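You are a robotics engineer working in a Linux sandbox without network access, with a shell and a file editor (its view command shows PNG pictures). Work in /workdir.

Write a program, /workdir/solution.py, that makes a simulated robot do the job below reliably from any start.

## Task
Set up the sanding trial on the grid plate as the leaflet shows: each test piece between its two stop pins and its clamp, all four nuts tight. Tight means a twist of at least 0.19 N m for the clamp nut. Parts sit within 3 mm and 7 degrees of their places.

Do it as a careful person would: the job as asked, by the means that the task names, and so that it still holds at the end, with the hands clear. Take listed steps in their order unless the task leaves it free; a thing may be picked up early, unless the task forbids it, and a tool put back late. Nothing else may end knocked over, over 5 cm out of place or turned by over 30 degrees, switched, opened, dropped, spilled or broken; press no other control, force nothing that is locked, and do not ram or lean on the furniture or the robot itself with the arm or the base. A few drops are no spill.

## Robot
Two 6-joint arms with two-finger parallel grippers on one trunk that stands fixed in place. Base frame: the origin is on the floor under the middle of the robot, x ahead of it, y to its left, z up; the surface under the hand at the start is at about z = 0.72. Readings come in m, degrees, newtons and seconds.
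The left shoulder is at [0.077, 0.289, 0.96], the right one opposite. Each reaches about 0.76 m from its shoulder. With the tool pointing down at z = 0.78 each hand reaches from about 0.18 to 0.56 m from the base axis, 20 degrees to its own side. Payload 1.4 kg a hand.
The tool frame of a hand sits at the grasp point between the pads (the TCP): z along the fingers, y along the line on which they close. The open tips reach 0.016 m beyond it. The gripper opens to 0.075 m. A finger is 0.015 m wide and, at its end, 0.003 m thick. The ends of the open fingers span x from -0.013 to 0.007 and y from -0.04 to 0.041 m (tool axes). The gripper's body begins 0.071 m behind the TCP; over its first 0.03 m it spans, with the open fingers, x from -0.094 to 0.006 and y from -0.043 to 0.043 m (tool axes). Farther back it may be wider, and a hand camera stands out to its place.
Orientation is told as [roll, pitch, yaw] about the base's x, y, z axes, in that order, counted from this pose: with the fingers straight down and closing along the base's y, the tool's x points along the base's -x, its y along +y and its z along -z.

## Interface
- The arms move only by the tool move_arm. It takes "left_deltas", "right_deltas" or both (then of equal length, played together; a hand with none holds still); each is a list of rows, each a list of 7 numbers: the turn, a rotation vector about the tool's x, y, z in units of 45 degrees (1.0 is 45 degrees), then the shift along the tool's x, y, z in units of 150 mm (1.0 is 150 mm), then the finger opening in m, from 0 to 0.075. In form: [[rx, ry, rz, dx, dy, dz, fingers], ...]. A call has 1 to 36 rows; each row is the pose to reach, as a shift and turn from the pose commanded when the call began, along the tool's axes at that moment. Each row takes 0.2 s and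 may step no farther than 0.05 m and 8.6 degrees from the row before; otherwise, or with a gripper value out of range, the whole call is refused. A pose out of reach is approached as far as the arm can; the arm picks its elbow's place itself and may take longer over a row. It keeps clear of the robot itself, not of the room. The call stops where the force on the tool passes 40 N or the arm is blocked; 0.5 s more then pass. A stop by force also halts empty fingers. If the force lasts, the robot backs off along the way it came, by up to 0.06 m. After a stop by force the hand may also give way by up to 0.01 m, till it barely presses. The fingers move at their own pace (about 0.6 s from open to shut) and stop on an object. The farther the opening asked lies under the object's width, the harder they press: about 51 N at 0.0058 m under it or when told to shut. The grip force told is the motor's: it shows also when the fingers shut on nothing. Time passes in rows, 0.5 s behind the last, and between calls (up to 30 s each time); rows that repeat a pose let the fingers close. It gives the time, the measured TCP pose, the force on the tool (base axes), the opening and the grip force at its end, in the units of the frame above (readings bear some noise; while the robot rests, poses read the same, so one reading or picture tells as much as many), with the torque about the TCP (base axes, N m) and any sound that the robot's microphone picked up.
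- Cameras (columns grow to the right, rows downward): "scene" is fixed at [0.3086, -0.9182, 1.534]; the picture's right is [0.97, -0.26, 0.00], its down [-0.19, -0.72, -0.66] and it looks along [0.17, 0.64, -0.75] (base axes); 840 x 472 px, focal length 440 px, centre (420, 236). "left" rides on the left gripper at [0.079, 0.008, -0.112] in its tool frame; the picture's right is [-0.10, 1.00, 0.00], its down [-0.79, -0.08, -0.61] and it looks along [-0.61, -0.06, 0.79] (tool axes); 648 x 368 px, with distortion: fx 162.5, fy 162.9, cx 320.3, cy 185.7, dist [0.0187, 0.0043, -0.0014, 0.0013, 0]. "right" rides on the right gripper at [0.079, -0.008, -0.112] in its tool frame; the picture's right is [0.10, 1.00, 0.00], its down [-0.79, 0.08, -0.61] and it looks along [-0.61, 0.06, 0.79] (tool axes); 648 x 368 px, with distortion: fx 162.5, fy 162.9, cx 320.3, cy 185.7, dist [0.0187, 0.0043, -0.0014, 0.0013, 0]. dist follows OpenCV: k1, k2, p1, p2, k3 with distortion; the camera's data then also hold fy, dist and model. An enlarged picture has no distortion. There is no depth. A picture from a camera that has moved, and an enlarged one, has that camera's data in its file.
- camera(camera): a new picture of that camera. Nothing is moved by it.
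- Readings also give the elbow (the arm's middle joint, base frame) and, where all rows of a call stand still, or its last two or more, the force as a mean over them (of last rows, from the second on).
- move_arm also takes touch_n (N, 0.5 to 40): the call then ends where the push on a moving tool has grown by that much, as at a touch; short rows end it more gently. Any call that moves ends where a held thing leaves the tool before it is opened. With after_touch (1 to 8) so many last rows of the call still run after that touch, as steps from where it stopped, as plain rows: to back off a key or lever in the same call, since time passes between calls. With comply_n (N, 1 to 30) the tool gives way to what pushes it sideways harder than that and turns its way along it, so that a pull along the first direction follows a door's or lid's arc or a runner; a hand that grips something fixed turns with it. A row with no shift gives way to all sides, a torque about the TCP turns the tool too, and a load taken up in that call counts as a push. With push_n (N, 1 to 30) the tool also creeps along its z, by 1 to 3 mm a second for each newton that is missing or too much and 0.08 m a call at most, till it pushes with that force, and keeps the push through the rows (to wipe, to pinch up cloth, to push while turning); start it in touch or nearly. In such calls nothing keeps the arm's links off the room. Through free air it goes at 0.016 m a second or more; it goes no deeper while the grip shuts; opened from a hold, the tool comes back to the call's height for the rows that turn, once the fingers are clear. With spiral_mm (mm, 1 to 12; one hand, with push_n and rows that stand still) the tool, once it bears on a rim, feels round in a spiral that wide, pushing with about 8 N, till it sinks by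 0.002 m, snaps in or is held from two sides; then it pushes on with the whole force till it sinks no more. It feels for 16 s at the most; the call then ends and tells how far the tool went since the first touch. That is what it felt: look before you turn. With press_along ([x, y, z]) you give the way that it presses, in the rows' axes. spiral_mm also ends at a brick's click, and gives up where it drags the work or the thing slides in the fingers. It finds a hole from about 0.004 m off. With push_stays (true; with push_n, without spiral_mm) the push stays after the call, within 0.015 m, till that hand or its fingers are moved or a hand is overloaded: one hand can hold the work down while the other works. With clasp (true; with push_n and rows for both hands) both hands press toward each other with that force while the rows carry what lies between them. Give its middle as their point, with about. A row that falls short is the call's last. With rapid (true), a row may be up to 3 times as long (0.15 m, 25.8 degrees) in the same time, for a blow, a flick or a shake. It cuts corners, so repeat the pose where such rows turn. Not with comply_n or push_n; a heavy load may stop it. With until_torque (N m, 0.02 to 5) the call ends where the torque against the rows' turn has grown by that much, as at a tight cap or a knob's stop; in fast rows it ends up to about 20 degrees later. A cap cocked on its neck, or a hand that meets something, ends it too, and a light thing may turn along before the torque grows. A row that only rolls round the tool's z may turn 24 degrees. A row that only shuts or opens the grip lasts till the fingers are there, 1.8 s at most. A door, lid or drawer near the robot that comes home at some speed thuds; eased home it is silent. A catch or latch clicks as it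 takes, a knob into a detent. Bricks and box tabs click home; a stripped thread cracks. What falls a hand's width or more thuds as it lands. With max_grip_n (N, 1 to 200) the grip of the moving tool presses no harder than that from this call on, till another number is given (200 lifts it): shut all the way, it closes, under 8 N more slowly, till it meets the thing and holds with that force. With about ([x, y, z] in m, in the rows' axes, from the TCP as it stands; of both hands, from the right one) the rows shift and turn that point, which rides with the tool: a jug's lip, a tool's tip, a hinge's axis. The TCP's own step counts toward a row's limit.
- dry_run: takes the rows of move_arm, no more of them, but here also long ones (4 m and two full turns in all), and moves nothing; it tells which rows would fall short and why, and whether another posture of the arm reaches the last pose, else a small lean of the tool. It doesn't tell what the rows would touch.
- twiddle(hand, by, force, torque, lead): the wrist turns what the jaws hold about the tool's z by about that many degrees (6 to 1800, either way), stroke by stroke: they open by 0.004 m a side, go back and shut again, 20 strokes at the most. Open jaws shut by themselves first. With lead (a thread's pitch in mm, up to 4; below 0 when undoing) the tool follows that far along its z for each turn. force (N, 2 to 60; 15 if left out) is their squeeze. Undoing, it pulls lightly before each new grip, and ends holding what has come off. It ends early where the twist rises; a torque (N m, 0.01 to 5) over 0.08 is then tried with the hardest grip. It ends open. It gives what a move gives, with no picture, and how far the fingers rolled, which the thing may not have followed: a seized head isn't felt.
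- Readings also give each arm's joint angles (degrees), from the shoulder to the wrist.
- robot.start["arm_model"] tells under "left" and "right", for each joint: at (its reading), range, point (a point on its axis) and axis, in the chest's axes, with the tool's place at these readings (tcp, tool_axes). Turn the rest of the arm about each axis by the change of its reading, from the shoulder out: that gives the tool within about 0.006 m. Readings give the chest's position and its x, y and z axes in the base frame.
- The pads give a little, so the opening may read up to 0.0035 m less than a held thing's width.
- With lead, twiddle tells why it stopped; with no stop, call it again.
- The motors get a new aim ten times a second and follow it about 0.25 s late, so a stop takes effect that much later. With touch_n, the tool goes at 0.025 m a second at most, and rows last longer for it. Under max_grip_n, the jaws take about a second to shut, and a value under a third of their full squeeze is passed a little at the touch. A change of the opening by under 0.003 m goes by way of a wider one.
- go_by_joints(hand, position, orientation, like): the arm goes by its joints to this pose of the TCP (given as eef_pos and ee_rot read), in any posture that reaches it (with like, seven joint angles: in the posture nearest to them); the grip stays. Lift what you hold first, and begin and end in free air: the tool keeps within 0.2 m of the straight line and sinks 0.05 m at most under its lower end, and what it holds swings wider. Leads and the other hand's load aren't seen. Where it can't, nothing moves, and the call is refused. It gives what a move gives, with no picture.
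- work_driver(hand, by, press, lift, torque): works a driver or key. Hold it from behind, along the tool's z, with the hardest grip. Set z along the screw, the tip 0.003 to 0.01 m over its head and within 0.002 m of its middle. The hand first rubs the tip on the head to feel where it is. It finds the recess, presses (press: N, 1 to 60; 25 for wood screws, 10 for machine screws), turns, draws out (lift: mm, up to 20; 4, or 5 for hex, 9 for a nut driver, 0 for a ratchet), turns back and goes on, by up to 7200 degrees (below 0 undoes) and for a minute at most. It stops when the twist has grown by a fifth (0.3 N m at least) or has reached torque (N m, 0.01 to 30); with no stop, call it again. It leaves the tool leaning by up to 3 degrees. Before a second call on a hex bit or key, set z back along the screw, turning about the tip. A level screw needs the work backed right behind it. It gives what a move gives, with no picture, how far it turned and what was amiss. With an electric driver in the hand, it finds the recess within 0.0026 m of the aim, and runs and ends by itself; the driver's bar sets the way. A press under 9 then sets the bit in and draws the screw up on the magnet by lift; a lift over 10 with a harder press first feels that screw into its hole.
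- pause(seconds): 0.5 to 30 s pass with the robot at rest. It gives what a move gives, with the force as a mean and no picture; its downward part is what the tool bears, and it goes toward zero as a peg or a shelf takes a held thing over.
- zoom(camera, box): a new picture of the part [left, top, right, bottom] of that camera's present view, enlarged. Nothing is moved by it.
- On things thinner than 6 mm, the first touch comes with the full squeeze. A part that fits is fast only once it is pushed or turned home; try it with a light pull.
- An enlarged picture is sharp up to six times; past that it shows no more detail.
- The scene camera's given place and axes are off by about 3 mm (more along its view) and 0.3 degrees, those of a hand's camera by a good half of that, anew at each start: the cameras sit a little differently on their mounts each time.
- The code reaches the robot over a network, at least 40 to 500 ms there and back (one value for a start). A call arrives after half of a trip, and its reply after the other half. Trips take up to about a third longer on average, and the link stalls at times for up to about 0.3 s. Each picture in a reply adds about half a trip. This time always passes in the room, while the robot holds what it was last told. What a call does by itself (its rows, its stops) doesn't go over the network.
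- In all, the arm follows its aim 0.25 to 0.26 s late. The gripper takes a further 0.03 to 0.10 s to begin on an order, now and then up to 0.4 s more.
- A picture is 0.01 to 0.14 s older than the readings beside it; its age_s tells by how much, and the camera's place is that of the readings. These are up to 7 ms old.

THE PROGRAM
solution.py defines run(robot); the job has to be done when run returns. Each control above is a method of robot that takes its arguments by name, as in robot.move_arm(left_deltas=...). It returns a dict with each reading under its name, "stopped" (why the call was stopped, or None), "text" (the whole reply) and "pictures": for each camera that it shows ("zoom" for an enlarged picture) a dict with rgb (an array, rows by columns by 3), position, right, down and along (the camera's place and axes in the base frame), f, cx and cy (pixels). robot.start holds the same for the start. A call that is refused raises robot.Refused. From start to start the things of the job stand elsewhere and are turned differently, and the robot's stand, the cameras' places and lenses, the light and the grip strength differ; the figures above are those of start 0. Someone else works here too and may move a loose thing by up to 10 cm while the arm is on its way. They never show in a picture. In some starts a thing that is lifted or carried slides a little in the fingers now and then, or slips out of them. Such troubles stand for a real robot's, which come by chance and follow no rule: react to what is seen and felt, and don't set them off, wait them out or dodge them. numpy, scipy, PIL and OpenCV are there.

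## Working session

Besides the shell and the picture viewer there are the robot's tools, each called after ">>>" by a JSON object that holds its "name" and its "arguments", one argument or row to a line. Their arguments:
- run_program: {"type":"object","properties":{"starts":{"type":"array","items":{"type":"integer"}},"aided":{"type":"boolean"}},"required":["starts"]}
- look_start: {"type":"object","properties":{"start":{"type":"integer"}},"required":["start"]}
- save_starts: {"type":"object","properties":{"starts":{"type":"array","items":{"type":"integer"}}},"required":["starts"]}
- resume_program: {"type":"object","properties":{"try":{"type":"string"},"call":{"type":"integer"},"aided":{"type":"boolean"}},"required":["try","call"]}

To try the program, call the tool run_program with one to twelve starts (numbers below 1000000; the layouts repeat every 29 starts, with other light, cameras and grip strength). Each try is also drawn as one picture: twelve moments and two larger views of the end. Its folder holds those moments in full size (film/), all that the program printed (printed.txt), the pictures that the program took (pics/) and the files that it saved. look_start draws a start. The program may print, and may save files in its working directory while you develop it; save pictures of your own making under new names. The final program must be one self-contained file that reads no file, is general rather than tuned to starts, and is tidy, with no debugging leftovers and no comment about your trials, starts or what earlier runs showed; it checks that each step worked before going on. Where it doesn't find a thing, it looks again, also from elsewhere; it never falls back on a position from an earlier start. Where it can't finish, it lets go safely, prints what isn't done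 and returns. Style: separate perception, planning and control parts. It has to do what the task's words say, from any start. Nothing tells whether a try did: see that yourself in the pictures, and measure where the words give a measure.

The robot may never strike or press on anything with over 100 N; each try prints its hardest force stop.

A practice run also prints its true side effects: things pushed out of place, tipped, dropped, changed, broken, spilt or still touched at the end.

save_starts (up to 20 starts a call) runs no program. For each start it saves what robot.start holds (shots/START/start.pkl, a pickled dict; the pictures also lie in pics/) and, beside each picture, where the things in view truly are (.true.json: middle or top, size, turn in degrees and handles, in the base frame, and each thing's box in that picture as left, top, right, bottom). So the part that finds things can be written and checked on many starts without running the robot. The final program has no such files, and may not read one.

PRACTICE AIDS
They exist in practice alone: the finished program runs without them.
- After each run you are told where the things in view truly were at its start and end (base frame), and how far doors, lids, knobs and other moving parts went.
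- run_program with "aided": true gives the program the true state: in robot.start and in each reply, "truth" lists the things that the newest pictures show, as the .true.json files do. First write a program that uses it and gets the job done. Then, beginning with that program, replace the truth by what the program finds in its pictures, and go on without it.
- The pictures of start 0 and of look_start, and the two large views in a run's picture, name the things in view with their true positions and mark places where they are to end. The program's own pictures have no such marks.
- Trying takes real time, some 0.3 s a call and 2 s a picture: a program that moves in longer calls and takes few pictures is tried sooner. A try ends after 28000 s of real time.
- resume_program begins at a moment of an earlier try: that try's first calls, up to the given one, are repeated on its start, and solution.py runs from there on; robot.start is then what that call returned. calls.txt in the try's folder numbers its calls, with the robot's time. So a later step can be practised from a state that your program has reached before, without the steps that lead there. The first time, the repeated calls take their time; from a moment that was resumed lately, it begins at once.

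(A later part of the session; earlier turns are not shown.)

```bash
cd /workdir && cat src/3_perception.py
```

```text
# ======================================================================================
# Perception
# ======================================================================================

# Weights on the logarithms of red, green and blue that make a colour stand out; any one of several may do.
CONTRAST = {
    "shade": [(-0.33, -0.34, -0.33)], "black": [(0.2, -1.3, 0.1), (0.1, 0, -1.1), (-0.9, 0, 0)],
    "blue": [(-1, 0, 1)], "not blue": [(1, 0, -1)], "red": [(1, -1, 0)], "yellow": [(0.5, 0.5, -1)],
    "wood": [(1, 0, -1)], "grey": [(1, -2, 1), (-0.4, -0.5, -0.4)], "steel": [(1.5, -1, 0.5)],
}


FINGER = np.array([(-55, -60, 21), (-13, -28, 7.3), (15.5, -6, 2.3)])     # z, front edge and thickness in mm


def finger_solids(opening):
    """Both fingers, each as two convex solids in the tool's frame."""
    solids = []
    for side in (-1, 1):
        cuts = [np.array([(x, side * (opening / 2 / MM + y), z) for x in (6, front) for y in (0, thick)]) * MM
                for z, front, thick in FINGER]
        solids += [np.r_[cuts[0], cuts[1]], np.r_[cuts[1], cuts[2]]]
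    return solids


def colour_cast(rgb):
    """The gains that undo a camera's tint, taken from the green of the table."""
    pixels = cv2.GaussianBlur(rgb, (0, 0), 1.5).reshape(-1, 3).astype(np.float32) + 1
    green = pixels[(2 * pixels[:, 1] > 1.12 * (pixels[:, 0] + pixels[:, 2])) & (pixels[:, 1] > pixels[:, 0])
                   & (pixels[:, 1] > 50)]
    if len(green) < 1000:
        return np.ones(3, np.float32)
    return (np.array([0.79, 1.0, 0.87]) / np.median(green / green[:, 1:2], axis=0)).astype(np.float32)


class View:
    """One picture, with the pose of its camera and the part of it that the gripper hides."""

    def __init__(self, picture, gains):
        self.log = np.log(picture["rgb"].astype(np.float32) * gains + 6)
        self.focal = np.array([picture["f"], picture.get("fy", picture["f"])])
        self.centre = np.array([picture["cx"], picture["cy"]])
        self.lens = picture.get("dist")
        left, _, right = np.linalg.svd(np.stack([picture[k] for k in ("right", "down", "along")], 1))
        self.pose = frame(picture["position"], left @ right)
        self.hidden = np.zeros(self.log.shape[:2], np.uint8)
        self._colours = None

    def pixels(self, points):
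        seen = apply(inv(self.pose), points)
        depth = np.maximum(seen[..., 2], 1e-3)
        x, y = seen[..., 0] / depth, seen[..., 1] / depth
        if self.lens is not None:
            k1, k2, p1, p2, k3 = self.lens
            r2 = np.minimum(x * x + y * y, 12)
            gain = 1 + r2 * (k1 + r2 * (k2 + r2 * k3))
            x, y = (x * gain + 2 * p1 * x * y + p2 * (r2 + 2 * x * x),
                    y * gain + 2 * p2 * x * y + p1 * (r2 + 2 * y * y))
        return np.stack([x, y], -1) * self.focal + self.centre - 0.5

    def on_level(self, pixel, height):
        """Where the ray through a pixel meets a level, or None."""
        flat = (np.asarray(pixel, float) + 0.5 - self.centre) / self.focal
        if self.lens is not None:
            flat = cv2.undistortPoints(flat.reshape(1, 1, 2), np.eye(3), np.asarray(self.lens, float)).ravel()
        ray = self.pose[:3, :3] @ np.r_[flat, 1]
        if ray[2] > -0.15 * np.linalg.norm(ray):
            return None
        return self.pose[:3, 3] + ray * (height - self.pose[2, 3]) / ray[2]

    def scale(self, point):
        """Pixels to a metre at a point."""
        return self.focal[0] / max(apply(inv(self.pose), point)[2], 0.02)

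    def covers(self, pixels):
        return ((pixels >= 0) & (pixels <= np.array(self.hidden.shape[::-1]) - 1)).all(-1)

    def sample(self, pixels, colour):
        """A colour's contrasts at a grid of pixels; NaN where the picture shows nothing."""
        grid = np.clip(pixels, -1e4, 1e4).astype(np.float32)
        values = cv2.remap(self.log, grid, None, cv2.INTER_LINEAR) @ np.array(CONTRAST[colour], np.float32).T
        hidden = cv2.remap(self.hidden, grid, None, cv2.INTER_NEAREST)
        return np.where((self.covers(pixels) & (hidden == 0))[..., None], values, np.nan)

    def at(self, points, image):
        """An image's values where a grid of points shows in this picture, and zero where it does not."""
        pixels = np.clip(self.pixels(points), -1e4, 1e4).astype(np.float32)
        return cv2.remap(np.float32(image * (self.hidden == 0)), pixels, None, cv2.INTER_LINEAR)

    def silhouette(self, solids, origin=(0, 0), shape=None):
        mask = np.zeros(self.hidden.shape if shape is None else shape, np.uint8)
        for solid in solids:
            corners = np.clip(self.pixels(solid) - origin, -5000, 5000)
            cv2.fillConvexPoly(mask, cv2.convexHull(np.round(corners * 16).astype(np.int32)), 1, shift=4)
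        return mask

    def hide(self, solids, margin=1.0 * MM):
        width = 2 * int(np.ceil(margin * self.focal[0] / 0.14)) + 1
        self.hidden |= cv2.dilate(self.silhouette(solids), np.ones((width, width), np.uint8))

    def without(self, things):
        """The same picture with these things hidden too."""
        self.colours()
        view = copy.copy(self)
        view.hidden = self.hidden.copy()
        view.hide([solid for thing in things for solid in thing.solids
                   if apply(inv(self.pose), solid)[:, 2].min() > 0.01])
        return view

    def colours(self):
        """A mask of each colour that the job's things have, and of the table's green."""
        if self._colours is None:
            log = cv2.GaussianBlur(self.log, (0, 0), 0.7)
            red, blue, light = log[..., 0] - log[..., 1], log[..., 2] - log[..., 1], log.mean(-1)
            green = (red + blue < -0.19) & (red < -0.07)
            usual = np.median(light[(self.hidden == 0) & (light > np.percentile(light, 30))])
            yellow = (cv2.dilate(np.uint8((blue < -0.75) & (red < 0.55)), np.ones((5, 5))) > 0) & (blue < -0.5)
            vivid = {"blue": blue - red > 0.38, "red": (red > 0.55) & (blue > -0.4), "yellow": yellow,
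                     "wood": (red > 0.1) & (blue < -0.22) & ~yellow}
            plain = ~np.any(list(vivid.values()), axis=0)
            black = (light < usual - 0.72) | (~green & plain & (light < usual - 0.5))
            self._colours = dict(vivid, green=green, black=black & ~vivid["blue"] & ~vivid["red"],
                                 grey=plain & ~green)
        return self._colours


@dataclass
class Marks:
    """Model points, and how far each was seen from its place along a direction in the picture."""
    points: np.ndarray
    pixels: np.ndarray
    normals: np.ndarray
    noise: np.ndarray
    is_edge: np.ndarray
    sought: int = 0

    @staticmethod
    def join(parts):
        names = ("points", "pixels", "normals", "noise", "is_edge")
        return Marks(*(np.concatenate([getattr(p, n) for p in parts]) for n in names), sum(p.sought for p in parts))


def edge_marks(view, points, normals, colour, reach):
    """Looks along each outward normal for the place where the colour's contrast falls off."""
    if not len(points):
        return Marks(np.zeros((0, 3)), np.zeros((0, 2)), np.zeros((0, 2)), np.zeros(0), np.zeros(0))
    reach = int(np.ceil(reach))
    start = view.pixels(points)
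    steps = np.arange(-reach - 2, reach + 3)
    line = start[:, None] + steps[:, None] * normals[:, None]
    along = normals[:, None, ::-1] * (1, -1)
    profile = np.mean([view.sample(line + side * along, colour) for side in (-1, 0, 1)], axis=0)
    drop = (profile[:, :-4] + 2 * profile[:, 1:-3] - 2 * profile[:, 3:-1] - profile[:, 4:]).max(-1) / 3
    visible = np.isfinite(drop[:, reach - 1:reach + 2]).all(1)
    liking = np.nan_to_num(drop, nan=-9) * (1 - 0.4 * (steps[2:-2] / reach) ** 2)
    best = np.clip(liking.argmax(1), 1, 2 * reach - 1)
    before, peak, after = (drop[np.arange(len(points)), best + k] for k in (-1, 0, 1))
    good = visible & (peak > 0.1) & (peak >= before) & (peak >= after)
    offset = best - reach + 0.5 * (before - after) / (before - 2 * peak + after - 1e-9)
    count = good.sum()
    noise = (0.45 + 0.06 * reach) * np.sqrt(max(1, count / 80))
    return Marks(points[good], (start + offset[:, None] * normals)[good], normals[good],
                 np.full(count, noise), np.ones(count), visible.sum())


def outline_marks(view, solids, colour, reach):
    """Edge marks along the joint silhouette of convex solids."""
    hulls = []
    for solid in solids:
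        pixels = view.pixels(solid)
        hulls.append(cv2.convexHull(pixels.astype(np.float32), returnPoints=False).ravel())
    points, normals = [np.zeros((0, 3))], [np.zeros((0, 2))]
    for solid, hull in zip(solids, hulls):
        corners = np.r_[solid[hull], solid[hull[:1]]]
        lengths = np.linalg.norm(np.diff(view.pixels(corners), axis=0), axis=1) + 1e-9
        ends = np.cumsum(lengths)
        places = np.linspace(0, ends[-1], int(np.clip(ends[-1] / 3, 16, 160)), endpoint=False)
        side = np.searchsorted(ends, places, side="right")
        run = corners[side + 1] - corners[side]
        found = corners[side + 1] - run * ((ends[side] - places) / lengths[side])[:, None]
        pixels = view.pixels(found)
        tangent = view.pixels(found + 0.01 * run) - pixels
        outward = tangent[:, ::-1] * (1, -1) / (np.linalg.norm(tangent, axis=1)[:, None] + 1e-12)
        free = np.ones(len(found), bool)
        for other, other_hull in zip(solids, hulls):
            if other is not solid:
                contour = view.pixels(other[other_hull]).astype(np.float32)
                free &= [cv2.pointPolygonTest(contour, tuple(p), False) < 0 for p in pixels + 2 * outward]
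        points.append(found[free])
        normals.append(outward[free])
    return edge_marks(view, np.concatenate(points), np.concatenate(normals), colour, reach)


def spot_marks(view, points, seen, blur):
    """Marks for points that were found again in both directions."""
    points, seen = np.reshape(points, (-1, 3)), np.reshape(seen, (-1, 3))
    noise = np.array([np.hypot(0.25, blur * view.scale(p)) for p in points])
    return Marks(np.tile(points, (2, 1)), np.tile(view.pixels(seen), (2, 1)), np.repeat(np.eye(2), len(points), 0),
                 np.tile(noise, 2), np.zeros(2 * len(points)))


def flat_patch(view, pose, centre, half, step):
    """The brightness of a square of the plate's face, as if seen from straight above."""
    line = np.arange(-half, half + 1) * step
    grid = np.stack([*np.meshgrid(line, line, indexing="ij"), np.zeros((len(line),) * 2)], -1)
    return np.exp(-view.sample(view.pixels(apply(pose, centre + grid)), "shade")[..., 0]), grid


def hole_marks(view, pose, reach):
    step, half = 0.5 * MM, 14
    slack = int(np.ceil(reach / step))
    line = np.arange(-half, half + 1) * step
    template = np.clip((np.hypot(*np.meshgrid(line, line)) - 3.7 * MM) / MM, 0, 1).astype(np.float32)
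    holes, seen = [], []
    for hole in HOLES[view.covers(view.pixels(apply(pose, HOLES)))]:
        patch, _ = flat_patch(view, pose, hole, half + slack, step)
        if np.isnan(patch[slack:-slack, slack:-slack]).any():
            continue
        face = np.nanmedian(patch)
        match = cv2.matchTemplate(np.fmin(patch, face).astype(np.float32), template, cv2.TM_CCOEFF_NORMED)
        i, j = np.unravel_index(match.argmax(), match.shape)
        if match[i, j] > 0.62 and 0 < i < 2 * slack and 0 < j < 2 * slack:
            peak = [0.5 * (a - c) / (a - 2 * b + c - 1e-9) for a, b, c in (match[i - 1:i + 2, j], match[i, j - 1:j + 2])]
            holes.append(hole)
            seen.append(hole + np.array([i + peak[0] - slack, j + peak[1] - slack, 0]) * step)
    return spot_marks(view, apply(pose, np.reshape(holes, (-1, 3))), apply(pose, np.reshape(seen, (-1, 3))),
                      0.15 * MM + 0.03 * reach)


def letter_marks(view, pose):
    letters, seen = [], []
    for letter in LETTERS:
        patch, grid = flat_patch(view, pose, letter, 24, 0.4 * MM)
        if np.isfinite(patch).all():
            ink = np.clip((0.8 - patch / np.median(patch)) / 0.3, 0, 1)
            if 80 < ink.sum() < 700 and ink.sum() - ink[2:-2, 2:-2].sum() < 2:
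                letters.append(letter)
                seen.append(letter + np.average(grid.reshape(-1, 3), axis=0, weights=ink.ravel()))
    return spot_marks(view, apply(pose, np.reshape(letters, (-1, 3))), apply(pose, np.reshape(seen, (-1, 3))),
                      0.4 * MM)


def rim_marks(view, pose, reach):
    """Edge marks along the four edges of the plate's face."""
    corners = apply(pose, [(PLATE_NEAR, -PLATE_SIDE, 0), (PLATE_FAR, -PLATE_SIDE, 0),
                           (PLATE_FAR, PLATE_SIDE, 0), (PLATE_NEAR, PLATE_SIDE, 0)])
    runs = np.repeat(np.roll(corners, -1, 0) - corners, 40, 0)
    points = np.repeat(corners, 40, 0) + runs * np.tile(np.linspace(0.03, 0.97, 40), 4)[:, None]
    tangent = view.pixels(points + 0.002 * runs) - view.pixels(points)
    normals = tangent[:, ::-1] * (-1, 1) / (np.linalg.norm(tangent, axis=1)[:, None] + 1e-12)
    marks = edge_marks(view, points, normals, "steel", max(2, reach * view.scale(pose[:3, 3])))
    marks.noise *= 2
    return marks


@dataclass
class Fit:
    """How a model has to be moved, about a pivot, to match a picture."""
    twist: np.ndarray
    spread: np.ndarray
    edges: float        # share of the visible outline that matches
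    spots: int          # holes and letters that match


def fit_model(view, measure, reaches, prior, pivot):
    """Moves a model until the marks from measure(motion, reach) agree with it, within a prior spread."""
    weight = np.zeros((7, 7))
    weight[:6, :6], weight[6, 6] = np.linalg.inv(prior), 1 / 0.4 ** 2
    state = np.zeros(7)             # the twist, and how much wider than life the edges look
    for reach in reaches:
        motion = nudge(state, pivot)
        marks = measure(motion, reach)
        points = apply(inv(motion), marks.points)

        def misses(x):
            gaps = ((view.pixels(apply(nudge(x, pivot), points)) - marks.pixels) * marks.normals).sum(1)
            return gaps + x[6] * marks.is_edge

        for tolerance in (8, 4, 2, 1.5, 1.5):
            miss = misses(state)
            slopes = np.stack([(misses(state + 1e-5 * e) - miss) / 1e-5 for e in np.eye(7)], 1)
            trust = 1 / (marks.noise ** 2 + (miss / tolerance) ** 2) / (1 + (miss / (3 * tolerance * marks.noise)) ** 2)
            information = slopes.T @ (slopes * trust[:, None]) + weight
            state = state - np.linalg.solve(information, slopes.T @ (trust * miss) + weight @ state)
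    allowed = np.where(marks.is_edge, 0.3 * MM * view.scale(pivot), 2 * marks.noise)
    close = np.abs(misses(state)) < np.clip(allowed, 1.5, np.where(marks.is_edge, 2.2, np.inf))
    return Fit(state[:6], np.linalg.inv(information)[:6, :6],
               (close * marks.is_edge).sum() / max(marks.sought, 12), int((close * (1 - marks.is_edge)).sum()) // 2)


def fit_plate(view, things, clamps, prior, pivot):
    """Fits the plate, as far as it shows between the things, and the clamps that sit on its studs."""
    view = view.without([thing for thing in things if thing not in clamps])
    face = view.without(clamps)
    outlines = [apply(shifted(clamp.pose, *min((stud - clamp.pose[:3, 3] for stud in STUD_FEET), key=np.linalg.norm)), solid)
                for clamp in clamps for solid in (CLAMP.solids[0], CLAMP.faces[0][0])
                if distance(clamp.pose, view.pose) < 0.2]
    doubt = np.sqrt(np.trace((twist_map(frame(pivot), np.zeros(3)) @ prior @ twist_map(frame(pivot), np.zeros(3)).T)[:2, :2]))

    def measure(pose, reach):
        marks = [rim_marks(face, pose, reach)]
        if reach < 13 * MM:
            marks.append(hole_marks(face, pose, reach))
            for solid in outlines:
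                marks.append(outline_marks(view, [apply(pose, solid)], "blue", max(2, reach * view.scale(solid[0]))))
                marks[-1].noise *= 3
        if reach < 3 * MM:
            marks.append(letter_marks(face, pose))
        return Marks.join(marks)

    reaches = [r * MM for r in (50, 30, 16) if doubt > r * MM / 3] + [np.clip(4 * doubt, 6 * MM, 12 * MM), 2.5 * MM]
    fits = [fit_model(view, measure, reaches[first:], prior, pivot) for first in range(len(reaches) - 1)]
    return max(fits, key=lambda fit: fit.spots + 10 * fit.edges)


def fit_solids(view, groups, reach, prior, pivot):
    """Fits groups of (solids, colour) that move as one, starting from up to reach off."""
    def measure(motion, pixels):
        return Marks.join([outline_marks(view, [apply(motion, s) for s in solids], colour, pixels)
                           for solids, colour in groups])

    first = max(4.0, reach * view.scale(groups[0][0][0].mean(0)))
    return fit_model(view, measure, np.geomspace(first, 3, 4), prior, pivot)


def find_plate(view):
    """The plate's rough pose in the frame of the view's camera pose: a grey rectangle on green."""
    step = 4 * MM
    xs, ys = np.arange(0.1, 0.8, step), np.arange(-0.8, 0.5, step)
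    height = TABLE_HEIGHT - TABLE
    colours = view.colours()
    votes = view.at(np.stack(np.meshgrid(xs, ys, height, indexing="ij"), -1)[:, :, 0],
                    (colours["grey"] & ~colours["black"]) * 1.0 - colours["green"])
    x, y = np.meshgrid(*[np.arange(-62, 63) * step] * 2, indexing="ij")
    best, pose = 0.0, None
    for yaw in np.arange(-44, 45, 2) * DEG:
        u, v = x * np.cos(yaw) + y * np.sin(yaw), y * np.cos(yaw) - x * np.sin(yaw)
        outside = np.maximum(np.maximum(PLATE_NEAR - u, u - PLATE_FAR), np.abs(v) - PLATE_SIDE)
        shape = (outside < 0) / (outside < 0).sum() - ((outside > 0) & (outside < 0.02)) / ((outside > 0) & (outside < 0.02)).sum()
        match = cv2.filter2D(votes, -1, shape.astype(np.float32), borderType=cv2.BORDER_CONSTANT)[xs < 0.6]
        i, j = np.unravel_index(match.argmax(), match.shape)
        if match[i, j] > best:
            best, pose = match[i, j], level(xs[i], ys[j], height, yaw)
    return pose if best > 0.9 else None


def surface_at(point):
    on_plate = PLATE_NEAR < point[0] < PLATE_FAR and abs(point[1]) < PLATE_SIDE
    return 0.0 if on_plate else TABLE


def colour_mask(view, kind):
    """The pixels that may belong to a kind of part. Glare makes black look grey, which counts off the plate."""
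    colours = view.colours()
    if kind is RACK:
        return colours["wood"] | colours["black"]
    if kind.vivid:
        return colours[kind.colour]
    x, y = np.meshgrid(np.linspace(PLATE_NEAR, PLATE_FAR, 9), np.linspace(-PLATE_SIDE, PLATE_SIDE, 13))
    points = np.array([(*spot, z) for spot in zip(x.ravel(), y.ravel()) for z in (TABLE, 0)])
    points = points[apply(inv(view.pose), points)[:, 2] > 0.02]
    on_plate = cv2.dilate(view.silhouette([points] if len(points) else []), np.ones((5, 5), np.uint8)) > 0
    return (colours["black"] & (kind.colour == "black")) | (colours["grey"] & ~on_plate)


def landing(view, pixel, height, supports):
    """Where the ray through a pixel comes down to a height over one of the supports, else over the table."""
    spots = [(view.on_level(pixel, height + support.corners[:, 2].max()), support) for support in supports]
    spots = [spot for spot, support in spots if spot is not None and support.is_under(spot)]
    return max(spots, key=lambda spot: spot[2]) if spots else view.on_level(pixel, height + TABLE)


def find_things(view, kind, lean, supports):
    """Everything in a picture that has the colour and the silhouette of a kind of part resting at a lean."""
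    rest = kind.resting(lean)
    mask = (colour_mask(view, kind) & (view.hidden == 0)).astype(np.uint8)
    votes = ((2.0 * mask - 1) * (view.hidden == 0)).astype(np.float32)
    solids = [apply(rest, solid) for solid in kind.solids]
    middle = np.concatenate(solids).mean(0)
    symmetry = Thing(kind, rest).symmetry
    count, labels, stats, centres = cv2.connectedComponentsWithStats(mask)
    found = []
    for blob in range(1, count):
        spot = landing(view, centres[blob], middle[2], supports) if stats[blob, 4] >= 12 else None
        if spot is None or np.linalg.norm(spot[:2]) > 0.8:
            continue
        here = []
        for yaw in np.arange(0, max(symmetry, 1e-3), 7.5 * DEG):
            pose = level(*spot, yaw) @ frame(-middle)
            placed = [apply(pose, solid) for solid in solids]
            pixels = view.pixels(np.concatenate(placed))
            area = cv2.contourArea(cv2.convexHull(pixels.astype(np.float32)))
            if not 0.4 < stats[blob, 4] / max(area, 1) < 4.5 or area > 60000:
                continue
            border = int(max(2, 0.1 * np.sqrt(area)))
            origin = np.floor(pixels.min(0)) - border
            shape = (np.ceil(pixels.max(0)) + border - origin + 1).astype(int)
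            inner = view.silhouette(placed, origin, shape[::-1])
            ring = cv2.dilate(inner, np.ones((2 * border + 1,) * 2, np.uint8)) - inner
            template = (0.6 * inner / inner.sum() - 0.4 * ring / ring.sum()).astype(np.float32)
            play = (np.maximum(stats[blob, 2:4] - shape, 0) // 2 + 3 * border).astype(int)
            window = cv2.warpAffine(votes, np.c_[np.eye(2), play - origin], tuple(shape + 2 * play), flags=cv2.INTER_NEAREST)
            match = cv2.matchTemplate(window, template, cv2.TM_CCORR)
            for i, j in np.argwhere((match > 0.55) & (match == cv2.dilate(match, np.ones((9, 9))))):
                moved = view.on_level(centres[blob] + (j, i) - play, spot[2])
                if moved is not None:
                    here.append(Thing(kind, shifted(pose, *(moved - spot)) @ rest, float(match[i, j])))
        found += here
    return distinct(found)


def same_place(a, b):
    return np.linalg.norm((a.middle - b.middle)[:2]) < 0.65 * a.kind.size[:2].min()


def stacked(a, b):
    low, high = sorted((a, b), key=lambda thing: thing.middle[2])
    return a.kind is not b.kind and high.corners[:, 2].min() > low.corners[:, 2].max() - 5 * MM


def distinct(things):
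    """The best of the things that stand in the same place."""
    kept = []
    for thing in sorted(things, key=lambda t: -t.score):
        if not any(same_place(thing, other) for other in kept):
            kept.append(thing)
    return kept


def colour_share(view, thing):
    """How much of a thing's silhouette has its colour; None if the picture shows too little of it."""
    blends_in = thing.kind.colour == "grey" and any(surface_at(corner) > TABLE for corner in thing.corners)
    if blends_in or not view.covers(view.pixels(thing.corners)).all():
        return None
    inside = view.silhouette(thing.solids[:1]) > 0
    shown = inside & (view.hidden == 0)
    if shown.sum() < max(20, 0.6 * inside.sum()):
        return None
    return colour_mask(view, thing.kind)[shown].mean()


def refine(view, thing, spread, reach, axes=np.eye(3)):
    """A thing fitted to its outline in a picture; spread holds its doubt in mm and degrees along the axes."""
    turn = np.kron(np.eye(2), axes)
    prior = turn @ np.diag((np.array(spread) * np.repeat([MM, DEG], 3)) ** 2) @ turn.T
    outlines = [thing.solids] + [thing.solids[:1]] * (thing.kind is PIN and not thing.seated)
    faces = [([apply(thing.pose, face)], colour) for face, colour in thing.kind.faces]
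    fit = fit_solids(view, [(solids, thing.kind.colour) for solids in outlines] + faces, reach, prior, thing.middle)
    return Thing(thing.kind, nudge(fit.twist, thing.middle) @ thing.pose, fit.edges, thing.seated)


def refine_resting(view, thing, reach, height_doubt=1.0):
    turn = 8 if thing.symmetry else 0.01
    return refine(view, thing, (reach / MM, reach / MM, height_doubt, 0.1, 0.1, turn), reach)


CELL = 10 * MM


class Bench:
    """What is known to lie where."""

    def __init__(self):
        self.plate = Thing(PLATE, np.eye(4))
        self.studs = [Thing(STUD, frame(foot)) for foot in STUD_FEET]
        self.placed, self.loose = [], []
        self.fallen = set()                               # the kinds of which one may lie tipped over
        self.spots = np.stack(np.meshgrid(np.arange(-0.3, 0.4, CELL), np.arange(-0.6, 0.6, CELL), TABLE), -1)[:, :, 0]
        self.bare = np.zeros(self.spots.shape[:2], bool)  # the spots where the table itself has been seen
        self.covered = self.bare.copy()                   # those where something else has been seen

    def of_kind(self, kind):
        return [thing for thing in self.loose if thing.kind is kind]

    def around(self, thing=None):
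        return [other for other in [self.plate] + self.studs + self.placed + self.loose if other is not thing]

    def leaflet_height(self, points):
        """How high the leaflet is at these points: it is what rises, leaning back, behind the plate."""
        board = np.uint8(self.covered & ~self.bare & (self.spots[..., 0] > PLATE_FAR + 0.03))
        heights = TABLE + 1.7 * CELL * np.cumsum(cv2.morphologyEx(board, cv2.MORPH_OPEN, np.ones((21, 5))), axis=1)
        column, row = np.moveaxis(np.round((points - self.spots[0, 0])[..., :2] / CELL).astype(int), -1, 0)
        return heights[np.clip(row, 0, heights.shape[0] - 1), np.clip(column, 0, heights.shape[1] - 1)]

    def on_table(self, thing):
        """Whether a thing lies on the plate or amid bare table, unlike a drawing on the leaflet."""
        near = np.linalg.norm((self.spots - thing.middle)[..., :2], axis=-1) < thing.kind.size.max() / 2 + 0.06
        return surface_at(thing.middle) > TABLE or self.bare[near].sum() > 0.15 * near.sum()

    def clear_view(self, view, thing):
        """The view without the things that may cover a thing or run together with it."""
        eye = view.pose[:3, 3]
        nearer = np.linalg.norm(thing.middle - eye)
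        return view.without([other for other in self.studs + self.placed + self.loose
                             if other.kind is not RACK and not (other.kind is thing.kind and same_place(thing, other))
                             and other.corners[:, 2].max() > thing.middle[2]
                             and (other.kind.colour == thing.kind.colour or np.linalg.norm(other.middle - eye) < nearer)])

    def notice(self, view, kinds):
        """Brings the list of loose things up to date with a wide picture."""
        eye = view.pose[:3, 3]
        sight = 0.12 + 0.9 * (eye[2] - TABLE)

        def near(thing):
            return distance(view.pose, thing.pose) < sight

        votes = view.at(self.spots, np.where(view.colours()["green"], 1, -1))
        ranges = np.linalg.norm((self.spots - eye)[..., :2], axis=-1)
        self.bare |= (votes > 0.5) & (ranges < 1.3 * sight)
        self.covered |= (votes < -0.5) & (ranges < 1.6 * sight)
        for thing in [t for t in self.loose if near(t)]:
            share = colour_share(self.clear_view(view, thing), thing)
            if share is not None and share < 0.35:
                self.loose.remove(thing)
        for kind in kinds:
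            for thing in filter(near, self._sightings(view, kind)):
                if not self.on_table(thing) or any(other.kind is kind and same_place(thing, other) for other in self.placed):
                    continue
                thing = refine_resting(self.clear_view(view, thing), thing, 5 * MM, 0.3)
                if thing.score > (0.6 if kind.vivid else 0.72):
                    self._enter(thing)

    def _sightings(self, view, kind):
        racks = self.of_kind(RACK) if kind is PIN else []
        seated = [Thing(PIN, rack.pose @ seat, seated=True) for rack in racks for seat in RACK_SEATS]
        seated = [pin for pin in seated if (colour_share(view, pin) or 0) > 0.7]
        leans, supports = [0] * (0 in kind.leans), [self.plate]
        if kind in self.fallen:
            leans = kind.leans
            supports += [other for other in self.placed + self.loose if other.kind in PIECES + (RACK,) and other.kind is not kind]
        view = view.without([other for other in self.placed + seated if other not in supports])
        return seated + [thing for lean in leans for thing in find_things(view, kind, lean, supports)]

    def _enter(self, thing):
        rivals = [other for other in self.loose if (same_place(thing, other) or same_place(other, thing))
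                  and not stacked(thing, other)]
        known = [other for other in rivals if other.kind is thing.kind and abs(lean_of(other.pose) - lean_of(thing.pose)) < 20 * DEG]
        if known:
            old = known[0]
            spare = yaw_of(thing.pose) - yaw_of(old.pose) - thing.turned_from(old.pose)
            old.pose, old.score, old.seated = nudge(np.r_[np.zeros(5), -spare], thing.middle) @ thing.pose, thing.score, thing.seated
        elif all((other.kind.vivid, other.score) < (thing.kind.vivid, thing.score) for other in rivals):
            self.loose = [other for other in self.loose if other not in rivals]
            self.loose.append(thing)
```

```bash
cd /workdir && cat src/4_planning.py
```

```text
# ======================================================================================
# Planning
# ======================================================================================

JOINTS = [0, 1, 3, 4, 5, 6]
TRUNK = np.array([0.156, 0.434, 0.841])     # how far the robot's body reaches ahead, aside and up


class Chain:
    """An arm's kinematics as its joints read, in the base frame."""

    def __init__(self, model, chest):
        self.at = np.array(model["at"])[JOINTS] * DEG
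        self.limits = np.array(model["range"])[JOINTS] * DEG
        self.limits[2] = 20 * DEG, 160 * DEG
        self.points = apply(chest, np.array(model["point"])[JOINTS])
        self.axes = np.array(model["axis"])[JOINTS] @ chest[:3, :3].T
        self.axes /= np.linalg.norm(self.axes, axis=1)[:, None]
        self.tool = chest @ frame(model["tcp"], Rotation.from_matrix(np.array(model["tool_axes"]).T).as_matrix())
        self.shoulder = self.points[0]
        wrist = self.points[5] + self.axes[5] * ((self.points[4] - self.points[5]) @ self.axes[5])
        self.wrist = np.r_[apply(inv(self.tool), wrist), 1]
        self.lengths = np.linalg.norm(np.diff(np.r_[self.points[1:4], [wrist]], axis=0), axis=1)
        self.posture = self._posture(self.tool)
        self.signs = np.sign(np.diag([self._posture(self.forward(self.at + turn)[0]) - self.posture
                                      for turn in np.eye(6) * DEG]))

    def forward(self, angles):
        """The tool's pose, and a point on each joint's axis with its direction."""
        pose, points, axes = np.eye(4), [], []
        for point, axis, angle in zip(self.points, self.axes, angles - self.at):
            points.append(apply(pose, point))
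            axes.append(pose[:3, :3] @ axis)
            pose = pose @ nudge(np.r_[0, 0, 0, axis * angle], point)
        return pose @ self.tool, np.array(points), np.array(axes)

    def _posture(self, tools):
        upper, fore, hand = self.lengths
        x, y, z = np.moveaxis((tools @ self.wrist)[..., :3] - self.shoulder, -1, 0)
        bearing = np.arctan2(y, x)
        outward, across = (np.stack([np.cos(a), np.sin(a), 0 * a], -1) for a in (bearing, bearing + np.pi / 2))
        fingers = tools[..., :3, 2]
        pitch = np.arctan2((fingers * outward).sum(-1), -fingers[..., 2])
        out = np.hypot(x, y) - np.linalg.norm((self.points[1] - self.shoulder)[:2]) - hand * np.sin(pitch)
        up = z - (self.points[1] - self.shoulder)[2] + hand * np.cos(pitch)
        elbow = np.arccos(np.clip((out ** 2 + up ** 2 - upper ** 2 - fore ** 2) / (2 * upper * fore), -1, 1))
        lift = np.arctan2(out, up) - np.arctan2(fore * np.sin(elbow), upper + fore * np.cos(elbow))
        swing = np.arccos(np.clip((fingers * across).sum(-1), -1, 1))
        roll = np.arctan2((tools[..., :3, 0] * across).sum(-1), (tools[..., :3, 1] * across).sum(-1))
        return np.stack([bearing, lift, elbow, -pitch - lift - elbow, swing, roll], -1)

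    def solve(self, tools):
        """The joint angles, elbow up, for one tool pose or many."""
        return self.at + self.signs * (self._posture(tools) - self.posture)

    def torques(self, angles, load):
        """What each joint bears of the arm's weight and of a load in the hand."""
        pose, points, axes = self.forward(angles)
        masses = np.array([1.4, 1.0, 0.45, 0.4, 0.7, load])
        centres = np.r_[(points[1:3] + points[2:4]) / 2, points[4:6], apply(pose, [(-0.03, 0, -0.1), (0, 0, 0.01)])]
        moments = np.cross(centres - points[:, None], (0, 0, -9.81)) * np.triu(np.tile(masses, (6, 1)), -1)[..., None]
        return (moments.sum(1) * axes).sum(1)

    def room(self, tools):
        """Roughly how far the hand and its camera stay from the robot's body."""
        balls = np.array([(80, 0, -108, 31), (48, 0, -132, 54), (-36, 0, -64, 77), (-87, 0, -50, 51)]) * MM
        centres = balls[:, :3] @ tools[..., :3, :3].swapaxes(-1, -2) + tools[..., None, :3, 3]
        return (np.linalg.norm(np.maximum(np.abs(centres) - TRUNK, 0), axis=-1) - balls[:, 3]).min(-1)

    def margin(self, angles):
        """How far the joints stay from their limits; below zero where a pose is out of reach."""
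        return np.minimum(angles - self.limits[:, 0], self.limits[:, 1] - angles).min(-1)


class Calibration:
    """A Kalman filter for where a hand truly is, in the plate's frame, when its joints read so.

    The state holds the plate's place in the base frame, the tilt of the robot's stand, the
    tool's offset on the wrist and, for each joint, a zero error, its sag under the arm's
    weight, its play and what is left over at the present posture.
    """
    PLATE, TILT, TOOL, ZERO, SAG, PLAY, REST = np.split(np.arange(36), [4, 6, 12, 18, 24, 30])
    REST_SPREAD = np.array([0.07, 0.05, 0.04, 0.1, 0.08, 0.07]) * DEG

    def __init__(self, chain, plate, angles):
        self.chain, self.angles, self.sides, self.load = chain, angles, np.zeros(6), 0.0
        self.state = np.zeros(36)
        self.state[self.PLATE] = *plate[:3, 3], yaw_of(plate)
        self.state[self.SAG] = np.array([0, 0.05, 0.05, 0.3, 0.3, 0]) * DEG
        self.state[self.PLAY] = np.array([-0.14, 0, 0, 0, 0, 0]) * DEG
        self.spread = np.diag(np.r_[
            0.03, 0.03, 0.003, 5 * DEG, [0.8 * DEG] * 2, [1.5 * MM] * 3, [0.7 * DEG] * 3,
            np.array([1, 1, 1.5, 3, 3, 3]) * DEG,
            np.array([0.01, 0.1, 0.2, 0.5, 0.8, 0.01]) * DEG, np.array([0.05, 0.01, 0.01, 0.2, 0.1, 0.05]) * DEG,
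            self.REST_SPREAD] ** 2)

    @property
    def plate(self):
        return nudge(np.r_[0, 0, 0, -self.state[self.TILT], 0], self.chain.shoulder) @ level(*self.state[self.PLATE])

    def _sides_at(self, angles):
        return np.clip(self.sides + (angles - self.angles) / (0.15 * DEG), -1, 1)

    def _kept_at(self, angles):
        turns = np.abs(angles - self.angles)
        return np.exp(-turns / (3 * DEG) - turns.max() / (30 * DEG) - 0.05)

    def _model(self, angles):
        """The motion from the read pose to the true one, and its slopes at the tool."""
        pose, points, axes = self.chain.forward(angles)
        torques = self.chain.torques(angles, self.load)
        sides = self._sides_at(angles)
        sides[1:5] = np.tanh(torques[1:5] / 0.15)
        kept = np.ones(6) if angles is self.angles else self._kept_at(angles)
        gains = np.c_[np.eye(6), np.diag(torques), np.diag(sides), np.diag(kept)]
        motion = base = inv(self.plate)
        for j, error in enumerate(gains @ self.state[self.ZERO[0]:]):
            points[j], axis = apply(motion, points[j]), motion[:3, :3] @ axes[j]
            motion, axes[j] = nudge(np.r_[0, 0, 0, axis * error], points[j]) @ motion, axis
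        tool = motion @ pose @ nudge(self.state[self.TOOL], np.zeros(3))
        tip = tool[:3, 3]
        by_base = twist_map(base @ frame(self.chain.shoulder), tip)
        slopes = np.c_[-by_base[:, :3], -twist_map(np.eye(4), tip)[:, 5], by_base[:, 3:5], twist_map(tool, tip),
                       np.c_[np.cross(axes, tip - points), axes].T @ gains]
        return tool @ inv(pose), slopes

    def follow(self, angles):
        """Takes note that the joints have moved."""
        keep = np.r_[np.ones(self.REST[0]), self._kept_at(angles)]
        self.sides, self.angles = self._sides_at(angles), angles
        self.state *= keep
        self.spread = self.spread * np.outer(keep, keep)
        self.spread[self.REST, self.REST] += self.REST_SPREAD ** 2 * (1 - keep[self.REST] ** 2)

    def true_pose(self, read):
        return self._model(self.angles)[0] @ read

    def doubt(self):
        """The spread of the true pose, as a twist about the tool."""
        slopes = self._model(self.angles)[1]
        return slopes @ self.spread @ slopes.T

    def reading_for(self, goal):
        """The pose to be read, and its joint angles, when the tool is truly at goal; None if out of reach."""
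        angles = self.angles
        for _ in range(3):
            read = inv(self._model(angles)[0]) @ goal
            angles = self.chain.solve(read)
        return (read, angles) if self.chain.margin(angles) > -0.5 * DEG else None

    def rough_angles(self, goals):
        return self.chain.solve(self.plate @ goals) - self.state[self.ZERO]

    def learn(self, read, seen, spread):
        """Takes in that the tool is at seen, within spread, with the present estimate already counted in."""
        slopes, before = self._model(self.angles)[1], self.doubt()
        gain = self.spread @ slopes.T @ np.linalg.inv(before)
        for _ in range(3):
            pose = self.true_pose(read)
            self.state += gain @ twist_between(pose, seen, pose[:3, 3])
        self.spread = self.spread - gain @ (before - spread) @ gain.T
        self.spread = (self.spread + self.spread.T) / 2


class Drive:
    """Keeps track of the pose that an arm's motors aim at, which leads the arm by its friction and its load."""
    FRICTION = np.array([0.15, 0.04, 0.06, 0.22, 0.21, 0.18]) * DEG
    FRICTION_PER_TORQUE = np.array([0, 0.04, 0.025, 0, 0, 0]) * DEG
    STIFFNESS = np.array([80, 80, 80, 10, 10, 10])
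    SMALLEST_TURN = np.array([0.08, 0.1, 0.25, 0.25, 0.2, 0.2]) * DEG

    def __init__(self, chain, read):
        self.chain, self.aim, self.sides = chain, read, np.zeros(6)

    def lead(self, angles, load):
        torques = self.chain.torques(angles, load)
        sag = (torques - self.chain.torques(angles, 0.0)) / self.STIFFNESS
        return self.sides * (self.FRICTION + self.FRICTION_PER_TORQUE * np.abs(torques)) - sag

    def aims(self, angles, poses, load):
        """The aims that take the arm from these joint angles through the read poses."""
        aims = []
        for pose in poses:
            before, angles = angles, self.chain.solve(pose)
            self.sides = np.clip(self.sides + (angles - before) / self.SMALLEST_TURN, -1, 1)
            aims.append(self.chain.forward(angles + self.lead(angles, load))[0])
        return aims

    def revise(self, angles, load, trust):
        """Corrects the aim, by a share, from where the arm has come to rest in free air."""
        known = self.chain.solve(self.aim)
        self.aim = self.chain.forward(known + trust * (angles + self.lead(angles, load) - known))[0]


OPEN = 0.075
TRAVEL = 40 * MM                    # fingertips and loads clear everything at this height over the plate
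PAD = np.array([0, 0, 11.5 * MM])   # the spot between the pads that takes hold, in the tool's frame
BODY_CORNERS = np.array([(-94, -50, -71), (-94, 50, -71), (6, -60, -71), (6, 60, -71), (103, 0, -122)]) * MM


@dataclass(eq=False)
class Grasp:
    tool: np.ndarray        # the tool's pose in the thing's frame
    width: float
    opening: float


@dataclass(eq=False)
class Leg:
    """One arm takes a thing with one grasp to a place: its final one, or one to change the grasp."""
    arm: object
    thing: Thing
    grasp: Grasp
    place: np.ndarray
    final: bool


def grasps_for(thing, slack):
    """The ways to take a thing from above as it lies, with the fingers so much wider than it."""
    floor = thing.corners[:, 2].min()
    grasps = []
    for point, line, width in thing.kind.holds:
        across = thing.pose[:3, :3] @ line
        for side in (1, -1) if abs(across[2]) < 0.3 else ():
            for tilt in np.r_[-40:30:10 if thing.upright else 5, 30:51:5] * DEG:
                axes = tool_axes(np.arctan2(-side * across[0], side * across[1]), tilt)
                tool = frame(apply(thing.pose, np.array(point) * MM) - axes @ PAD, axes)
                tool[2, 3] += max(0, floor + 2 * MM - lowest(tool))
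                grasps.append(Grasp(inv(thing.pose) @ tool, width * MM, min(OPEN, width * MM + slack)))
    return grasps


def lowest(tools, load=np.zeros((0, 3))):
    """The height of the lowest point of the fingertips and of a load, given in the tool's frame."""
    points = np.r_[np.array([(-6, 0, 16), (6, 0, 16)]) * MM, load]
    return (tools[..., 2, :3] @ points.T).min(-1) + tools[..., 2, 3]


def hand_points(width, opening):
    """Points on the fingers, both shut on a width and open, the gripper's body and the camera, in the tool's frame."""
    points = []
    for z in (15.5, 8, 0, -6, -13, -18, -24, -30, -38, -46, -55):
        front, thickness = (np.interp(z, FINGER[:, 0], FINGER[:, k]) for k in (1, 2))
        for side in (-1, 1):
            points += [(x, side * (opening / 2 / MM + thickness), z) for x in np.linspace(front, 6, 3 if z >= 0 else 4)]
            points += [(x, side * width / 2 / MM, z) for x in (front, 6)]
    points += [(x, y, -71) for x in np.linspace(-94, 6, 6) for y in np.linspace(-1, 1, 6) * max(43, opening / 2 / MM + 25)]
    points += [(x, y, z) for x, z in ((69, -120), (89, -104), (103, -122)) for y in (-21, 0, 21)]
    return np.array(points) * MM


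def clearance(tools, width, opening, things):
    """The room around the hand at each of the tool poses; room above a thing counts threefold."""
    hand = hand_points(width, opening)
    points = hand @ tools[:, :3, :3].transpose(0, 2, 1) + tools[:, None, :3, 3]
    gaps = 3 * (points[..., 2] - TABLE)
    for thing in things:
        axes = rot((0, 0, yaw_of(thing.pose)))
        corners = thing.corners @ axes
        low, high = corners.min(0), corners.max(0)
        close = (points[..., 2] < high[2] + 0.01) & (np.abs(points - thing.middle)[..., :2].max(-1) < thing.kind.size.max() + 0.02)
        local = points[close] @ axes
        beside = np.linalg.norm(np.maximum(np.maximum(low - local, local - high), 0)[:, :2], axis=1)
        gaps[close] = np.minimum(gaps[close], np.maximum(beside, 3 * (local[:, 2] - high[2])))
    return (gaps - 0.07 * (16 * MM - hand[:, 2])).min(1)


def efforts(arm, bench, thing, poses, grasps, most_tilt=60 * DEG):
    """How awkward each grasp is for an arm with the thing at each pose; infinite where it cannot be done."""
    tools = np.array(poses)[:, None] @ np.array([grasp.tool for grasp in grasps])
    raised = tools.copy()
    raised[..., 2, 3] += TRAVEL - np.array([Thing(thing.kind, pose).corners[:, 2].min() for pose in poses])[:, None]
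    angles = arm.calibration.rough_angles(tools)
    margin = np.minimum(arm.chain.margin(angles), arm.chain.margin(arm.calibration.rough_angles(raised))) / DEG
    cost = np.where(margin > 4, (np.maximum(18 - margin, 0) / 10) ** 2, np.inf)
    cost += 0.3 * (angles[..., 5] / (90 * DEG)) ** 2 + 0.3 * ((angles[..., 4] - 90 * DEG) / (30 * DEG)) ** 2
    cost += np.minimum((np.maximum(25 * MM - arm.chain.room(arm.calibration.plate @ tools), 0) / (15 * MM)) ** 2, 6)
    eyes = (arm.calibration.plate @ tools @ arm.mount)[..., :2, 3]
    cost += 6 * (np.abs(eyes) < TRUNK[:2] + 12 * MM).all(-1)
    cost += [(np.linalg.norm((apply(grasp.tool, PAD) - thing.kind.middle)[:2]) / (25 * MM)) ** 2 for grasp in grasps]
    tilts = np.arccos(np.clip(-tools[..., 2, 2], -1, 1))
    cost += np.where(tilts < most_tilt, 2 * (tilts / most_tilt) ** 2, np.inf)
    corners = BODY_CORNERS @ tools[..., :3, :3].swapaxes(-1, -2) + tools[..., None, :3, 3]
    leaflet = bench.leaflet_height(corners)
    cost += np.clip((leaflet + 0.03 - corners[..., 2]) * (leaflet > TABLE) / 0.015, 0, 6).max(-1)
    for width, opening in {(grasp.width, grasp.opening) for grasp in grasps}:
        chosen = np.isfinite(cost) & [grasp.width == width for grasp in grasps]
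        room = clearance(tools[chosen], width, opening, bench.around(thing)) / MM
        cost[chosen] += np.where(room > 1, (np.maximum(6 - room, 0) / 3) ** 2, np.inf)
    return cost


def free_places(bench, thing, goal, lean=0):
    """Poses on bare table, between where a thing is and where it goes, to put it down for a while."""
    radius = np.linalg.norm(thing.kind.size[:2]) / 2 + 12 * MM
    free = bench.bare | (np.linalg.norm((bench.spots - thing.middle)[..., :2], axis=-1) < radius + 0.02)
    room = (cv2.distanceTransform(free.astype(np.uint8), cv2.DIST_L2, 5) - 0.5) * CELL
    outlines = [cv2.convexHull(other.corners[:, :2].astype(np.float32)) for other in bench.around(thing)]
    spots = [(x, y) for x, y, _ in bench.spots[::2, ::2][room[::2, ::2] > radius]
             if all(cv2.pointPolygonTest(outline, (x, y), True) < -radius for outline in outlines)]
    spots.sort(key=lambda spot: np.linalg.norm(spot - thing.middle[:2]) + np.linalg.norm(spot - goal[:2, 3]))
    rest = thing.kind.resting(lean)
    return [level(x, y, TABLE, yaw) @ rest for x, y in spots[:24:2] + spots[24:200:8] for yaw in np.arange(0, 360, 30) * DEG]


def plan_legs(arms, bench, thing, goal, slack, tried):
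    """The first legs of the ways to bring a thing to its goal: the easiest first, and those like a tried one later."""
    kind, grasps = thing.kind, grasps_for(thing, slack)
    goals = [goal @ level(0, 0, 0, yaw) for yaw in np.arange(0, 2 * np.pi - 1e-6, kind.symmetry or 15 * DEG)]

    def costs_at(places, grasps, most_tilt=60 * DEG):
        return np.array([efforts(arm, bench, thing, places, grasps, most_tilt) for arm in arms])

    def fitting(grasps):
        return costs_at(goals, grasps, (25 if kind in (NUT, CLAMP) else 60) * DEG)

    def likeness(grasp, other):
        return np.exp(-np.sum((twist_between(other.tool, grasp.tool, np.zeros(3))[3:] / (15 * DEG)) ** 2))

    def ranked(costs, places, finals):
        for index in np.argsort(costs, axis=None)[:150]:
            a, p, g = np.unravel_index(index, costs.shape)
            if np.isfinite(costs[a, p, g]):
                dbg(quiet=("      leg", arms[a].side, "final" if p < finals else pp(places[p]), "cost", round(costs[a, p, g], 1), "tilts", [round(np.arctan2(-T[2, 0], -T[2, 2]) / DEG) for T in (thing.pose @ grasps[g].tool, places[p] @ grasps[g].tool)], "yaws", round(yaw_of(thing.pose @ grasps[g].tool) / DEG), round(yaw_of(places[p] @ grasps[g].tool) / DEG), "width", round(grasps[g].width / MM), round(grasps[g].opening / MM)))
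                yield Leg(arms[a], thing, grasps[g], places[p], p < finals)

    if not grasps:
        return
    take = costs_at([thing.pose], grasps) + [[[1.2 * sum(likeness(grasp, leg.grasp) for leg in tried if leg.arm is arm)
                                               for grasp in grasps]] for arm in arms]
    usable = np.isfinite(take).any((0, 1))
    grasps, take = [grasp for grasp, kept in zip(grasps, usable) if kept], take[..., usable]
    if not grasps:
        return
    direct = take + fitting(grasps)
    easy = direct < (np.inf if thing.seated else 4)
    yield from ranked(np.where(easy, direct, np.inf), goals, len(goals))
    costs, places = [np.where(easy, np.inf, direct)], list(goals)
    for lean in [lean for lean in kind.leans if lean <= max(lean_of(thing.pose) / DEG + 20, kind.leans[0])]:
        spots = free_places(bench, thing, goal, lean)
        next_grasps = grasps_for(Thing(kind, kind.resting(lean)), slack)
        fit = fitting(next_grasps).min(1, keepdims=True)
        usable = np.isfinite(fit).any((0, 1))
        onward = np.full(len(spots), 15 + lean / 10)
        if usable.any():
            rest = costs_at(spots, [grasp for grasp, kept in zip(next_grasps, usable) if kept])
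            onward = np.minimum(onward, (rest + fit[..., usable]).min((0, 2)))
        way = np.array([distance(spot, thing.pose) + distance(spot, goal) for spot in spots]) - distance(thing.pose, goal)
        costs.append(take + costs_at(spots, grasps) + (onward + 3 + 5 * way)[:, None])
        places += spots
    yield from ranked(np.concatenate(costs, 1), places, len(goals))


def nut_hold(tilt):
    """The tool's pose on a nut that is to be turned."""
    return frame(tool_axes(0, tilt) @ -PAD + (0, 0, 10.5 * MM), tool_axes(0, tilt))


def turning_range(arm, place, tool):
    """The widest run of a nut's turns, clockwise, that an arm can follow with the tool so placed on it."""
    turns = yaw_of(arm.facing(place[:3, 3], 0, 0)) - yaw_of(place @ tool) + np.arange(140, -141, -5) * DEG
    easy = arm.is_easy(np.array([place @ level(0, 0, 0, turn) @ tool for turn in turns]))
    runs = np.split(np.arange(len(turns)), np.flatnonzero(np.diff(easy)) + 1)
    longest = max(runs, key=lambda run: easy[run].sum())
    return turns[longest[easy[longest]]]


def ways_to_turn(arms, place):
    """Each arm with each hold on a nut, the ones with long strokes and upright fingers first."""
    def merit(arm, tilt):
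        return len(turning_range(arm, place, nut_hold(tilt))) + 8 * (not arm.parked) - abs(tilt) / (2 * DEG)

    ways = [(arm, tilt * DEG) for arm in arms for tilt in (0, -10, -20, 10, 20)]
    return [(arm, nut_hold(tilt)) for arm, tilt in sorted(ways, key=lambda way: -merit(*way))]
```

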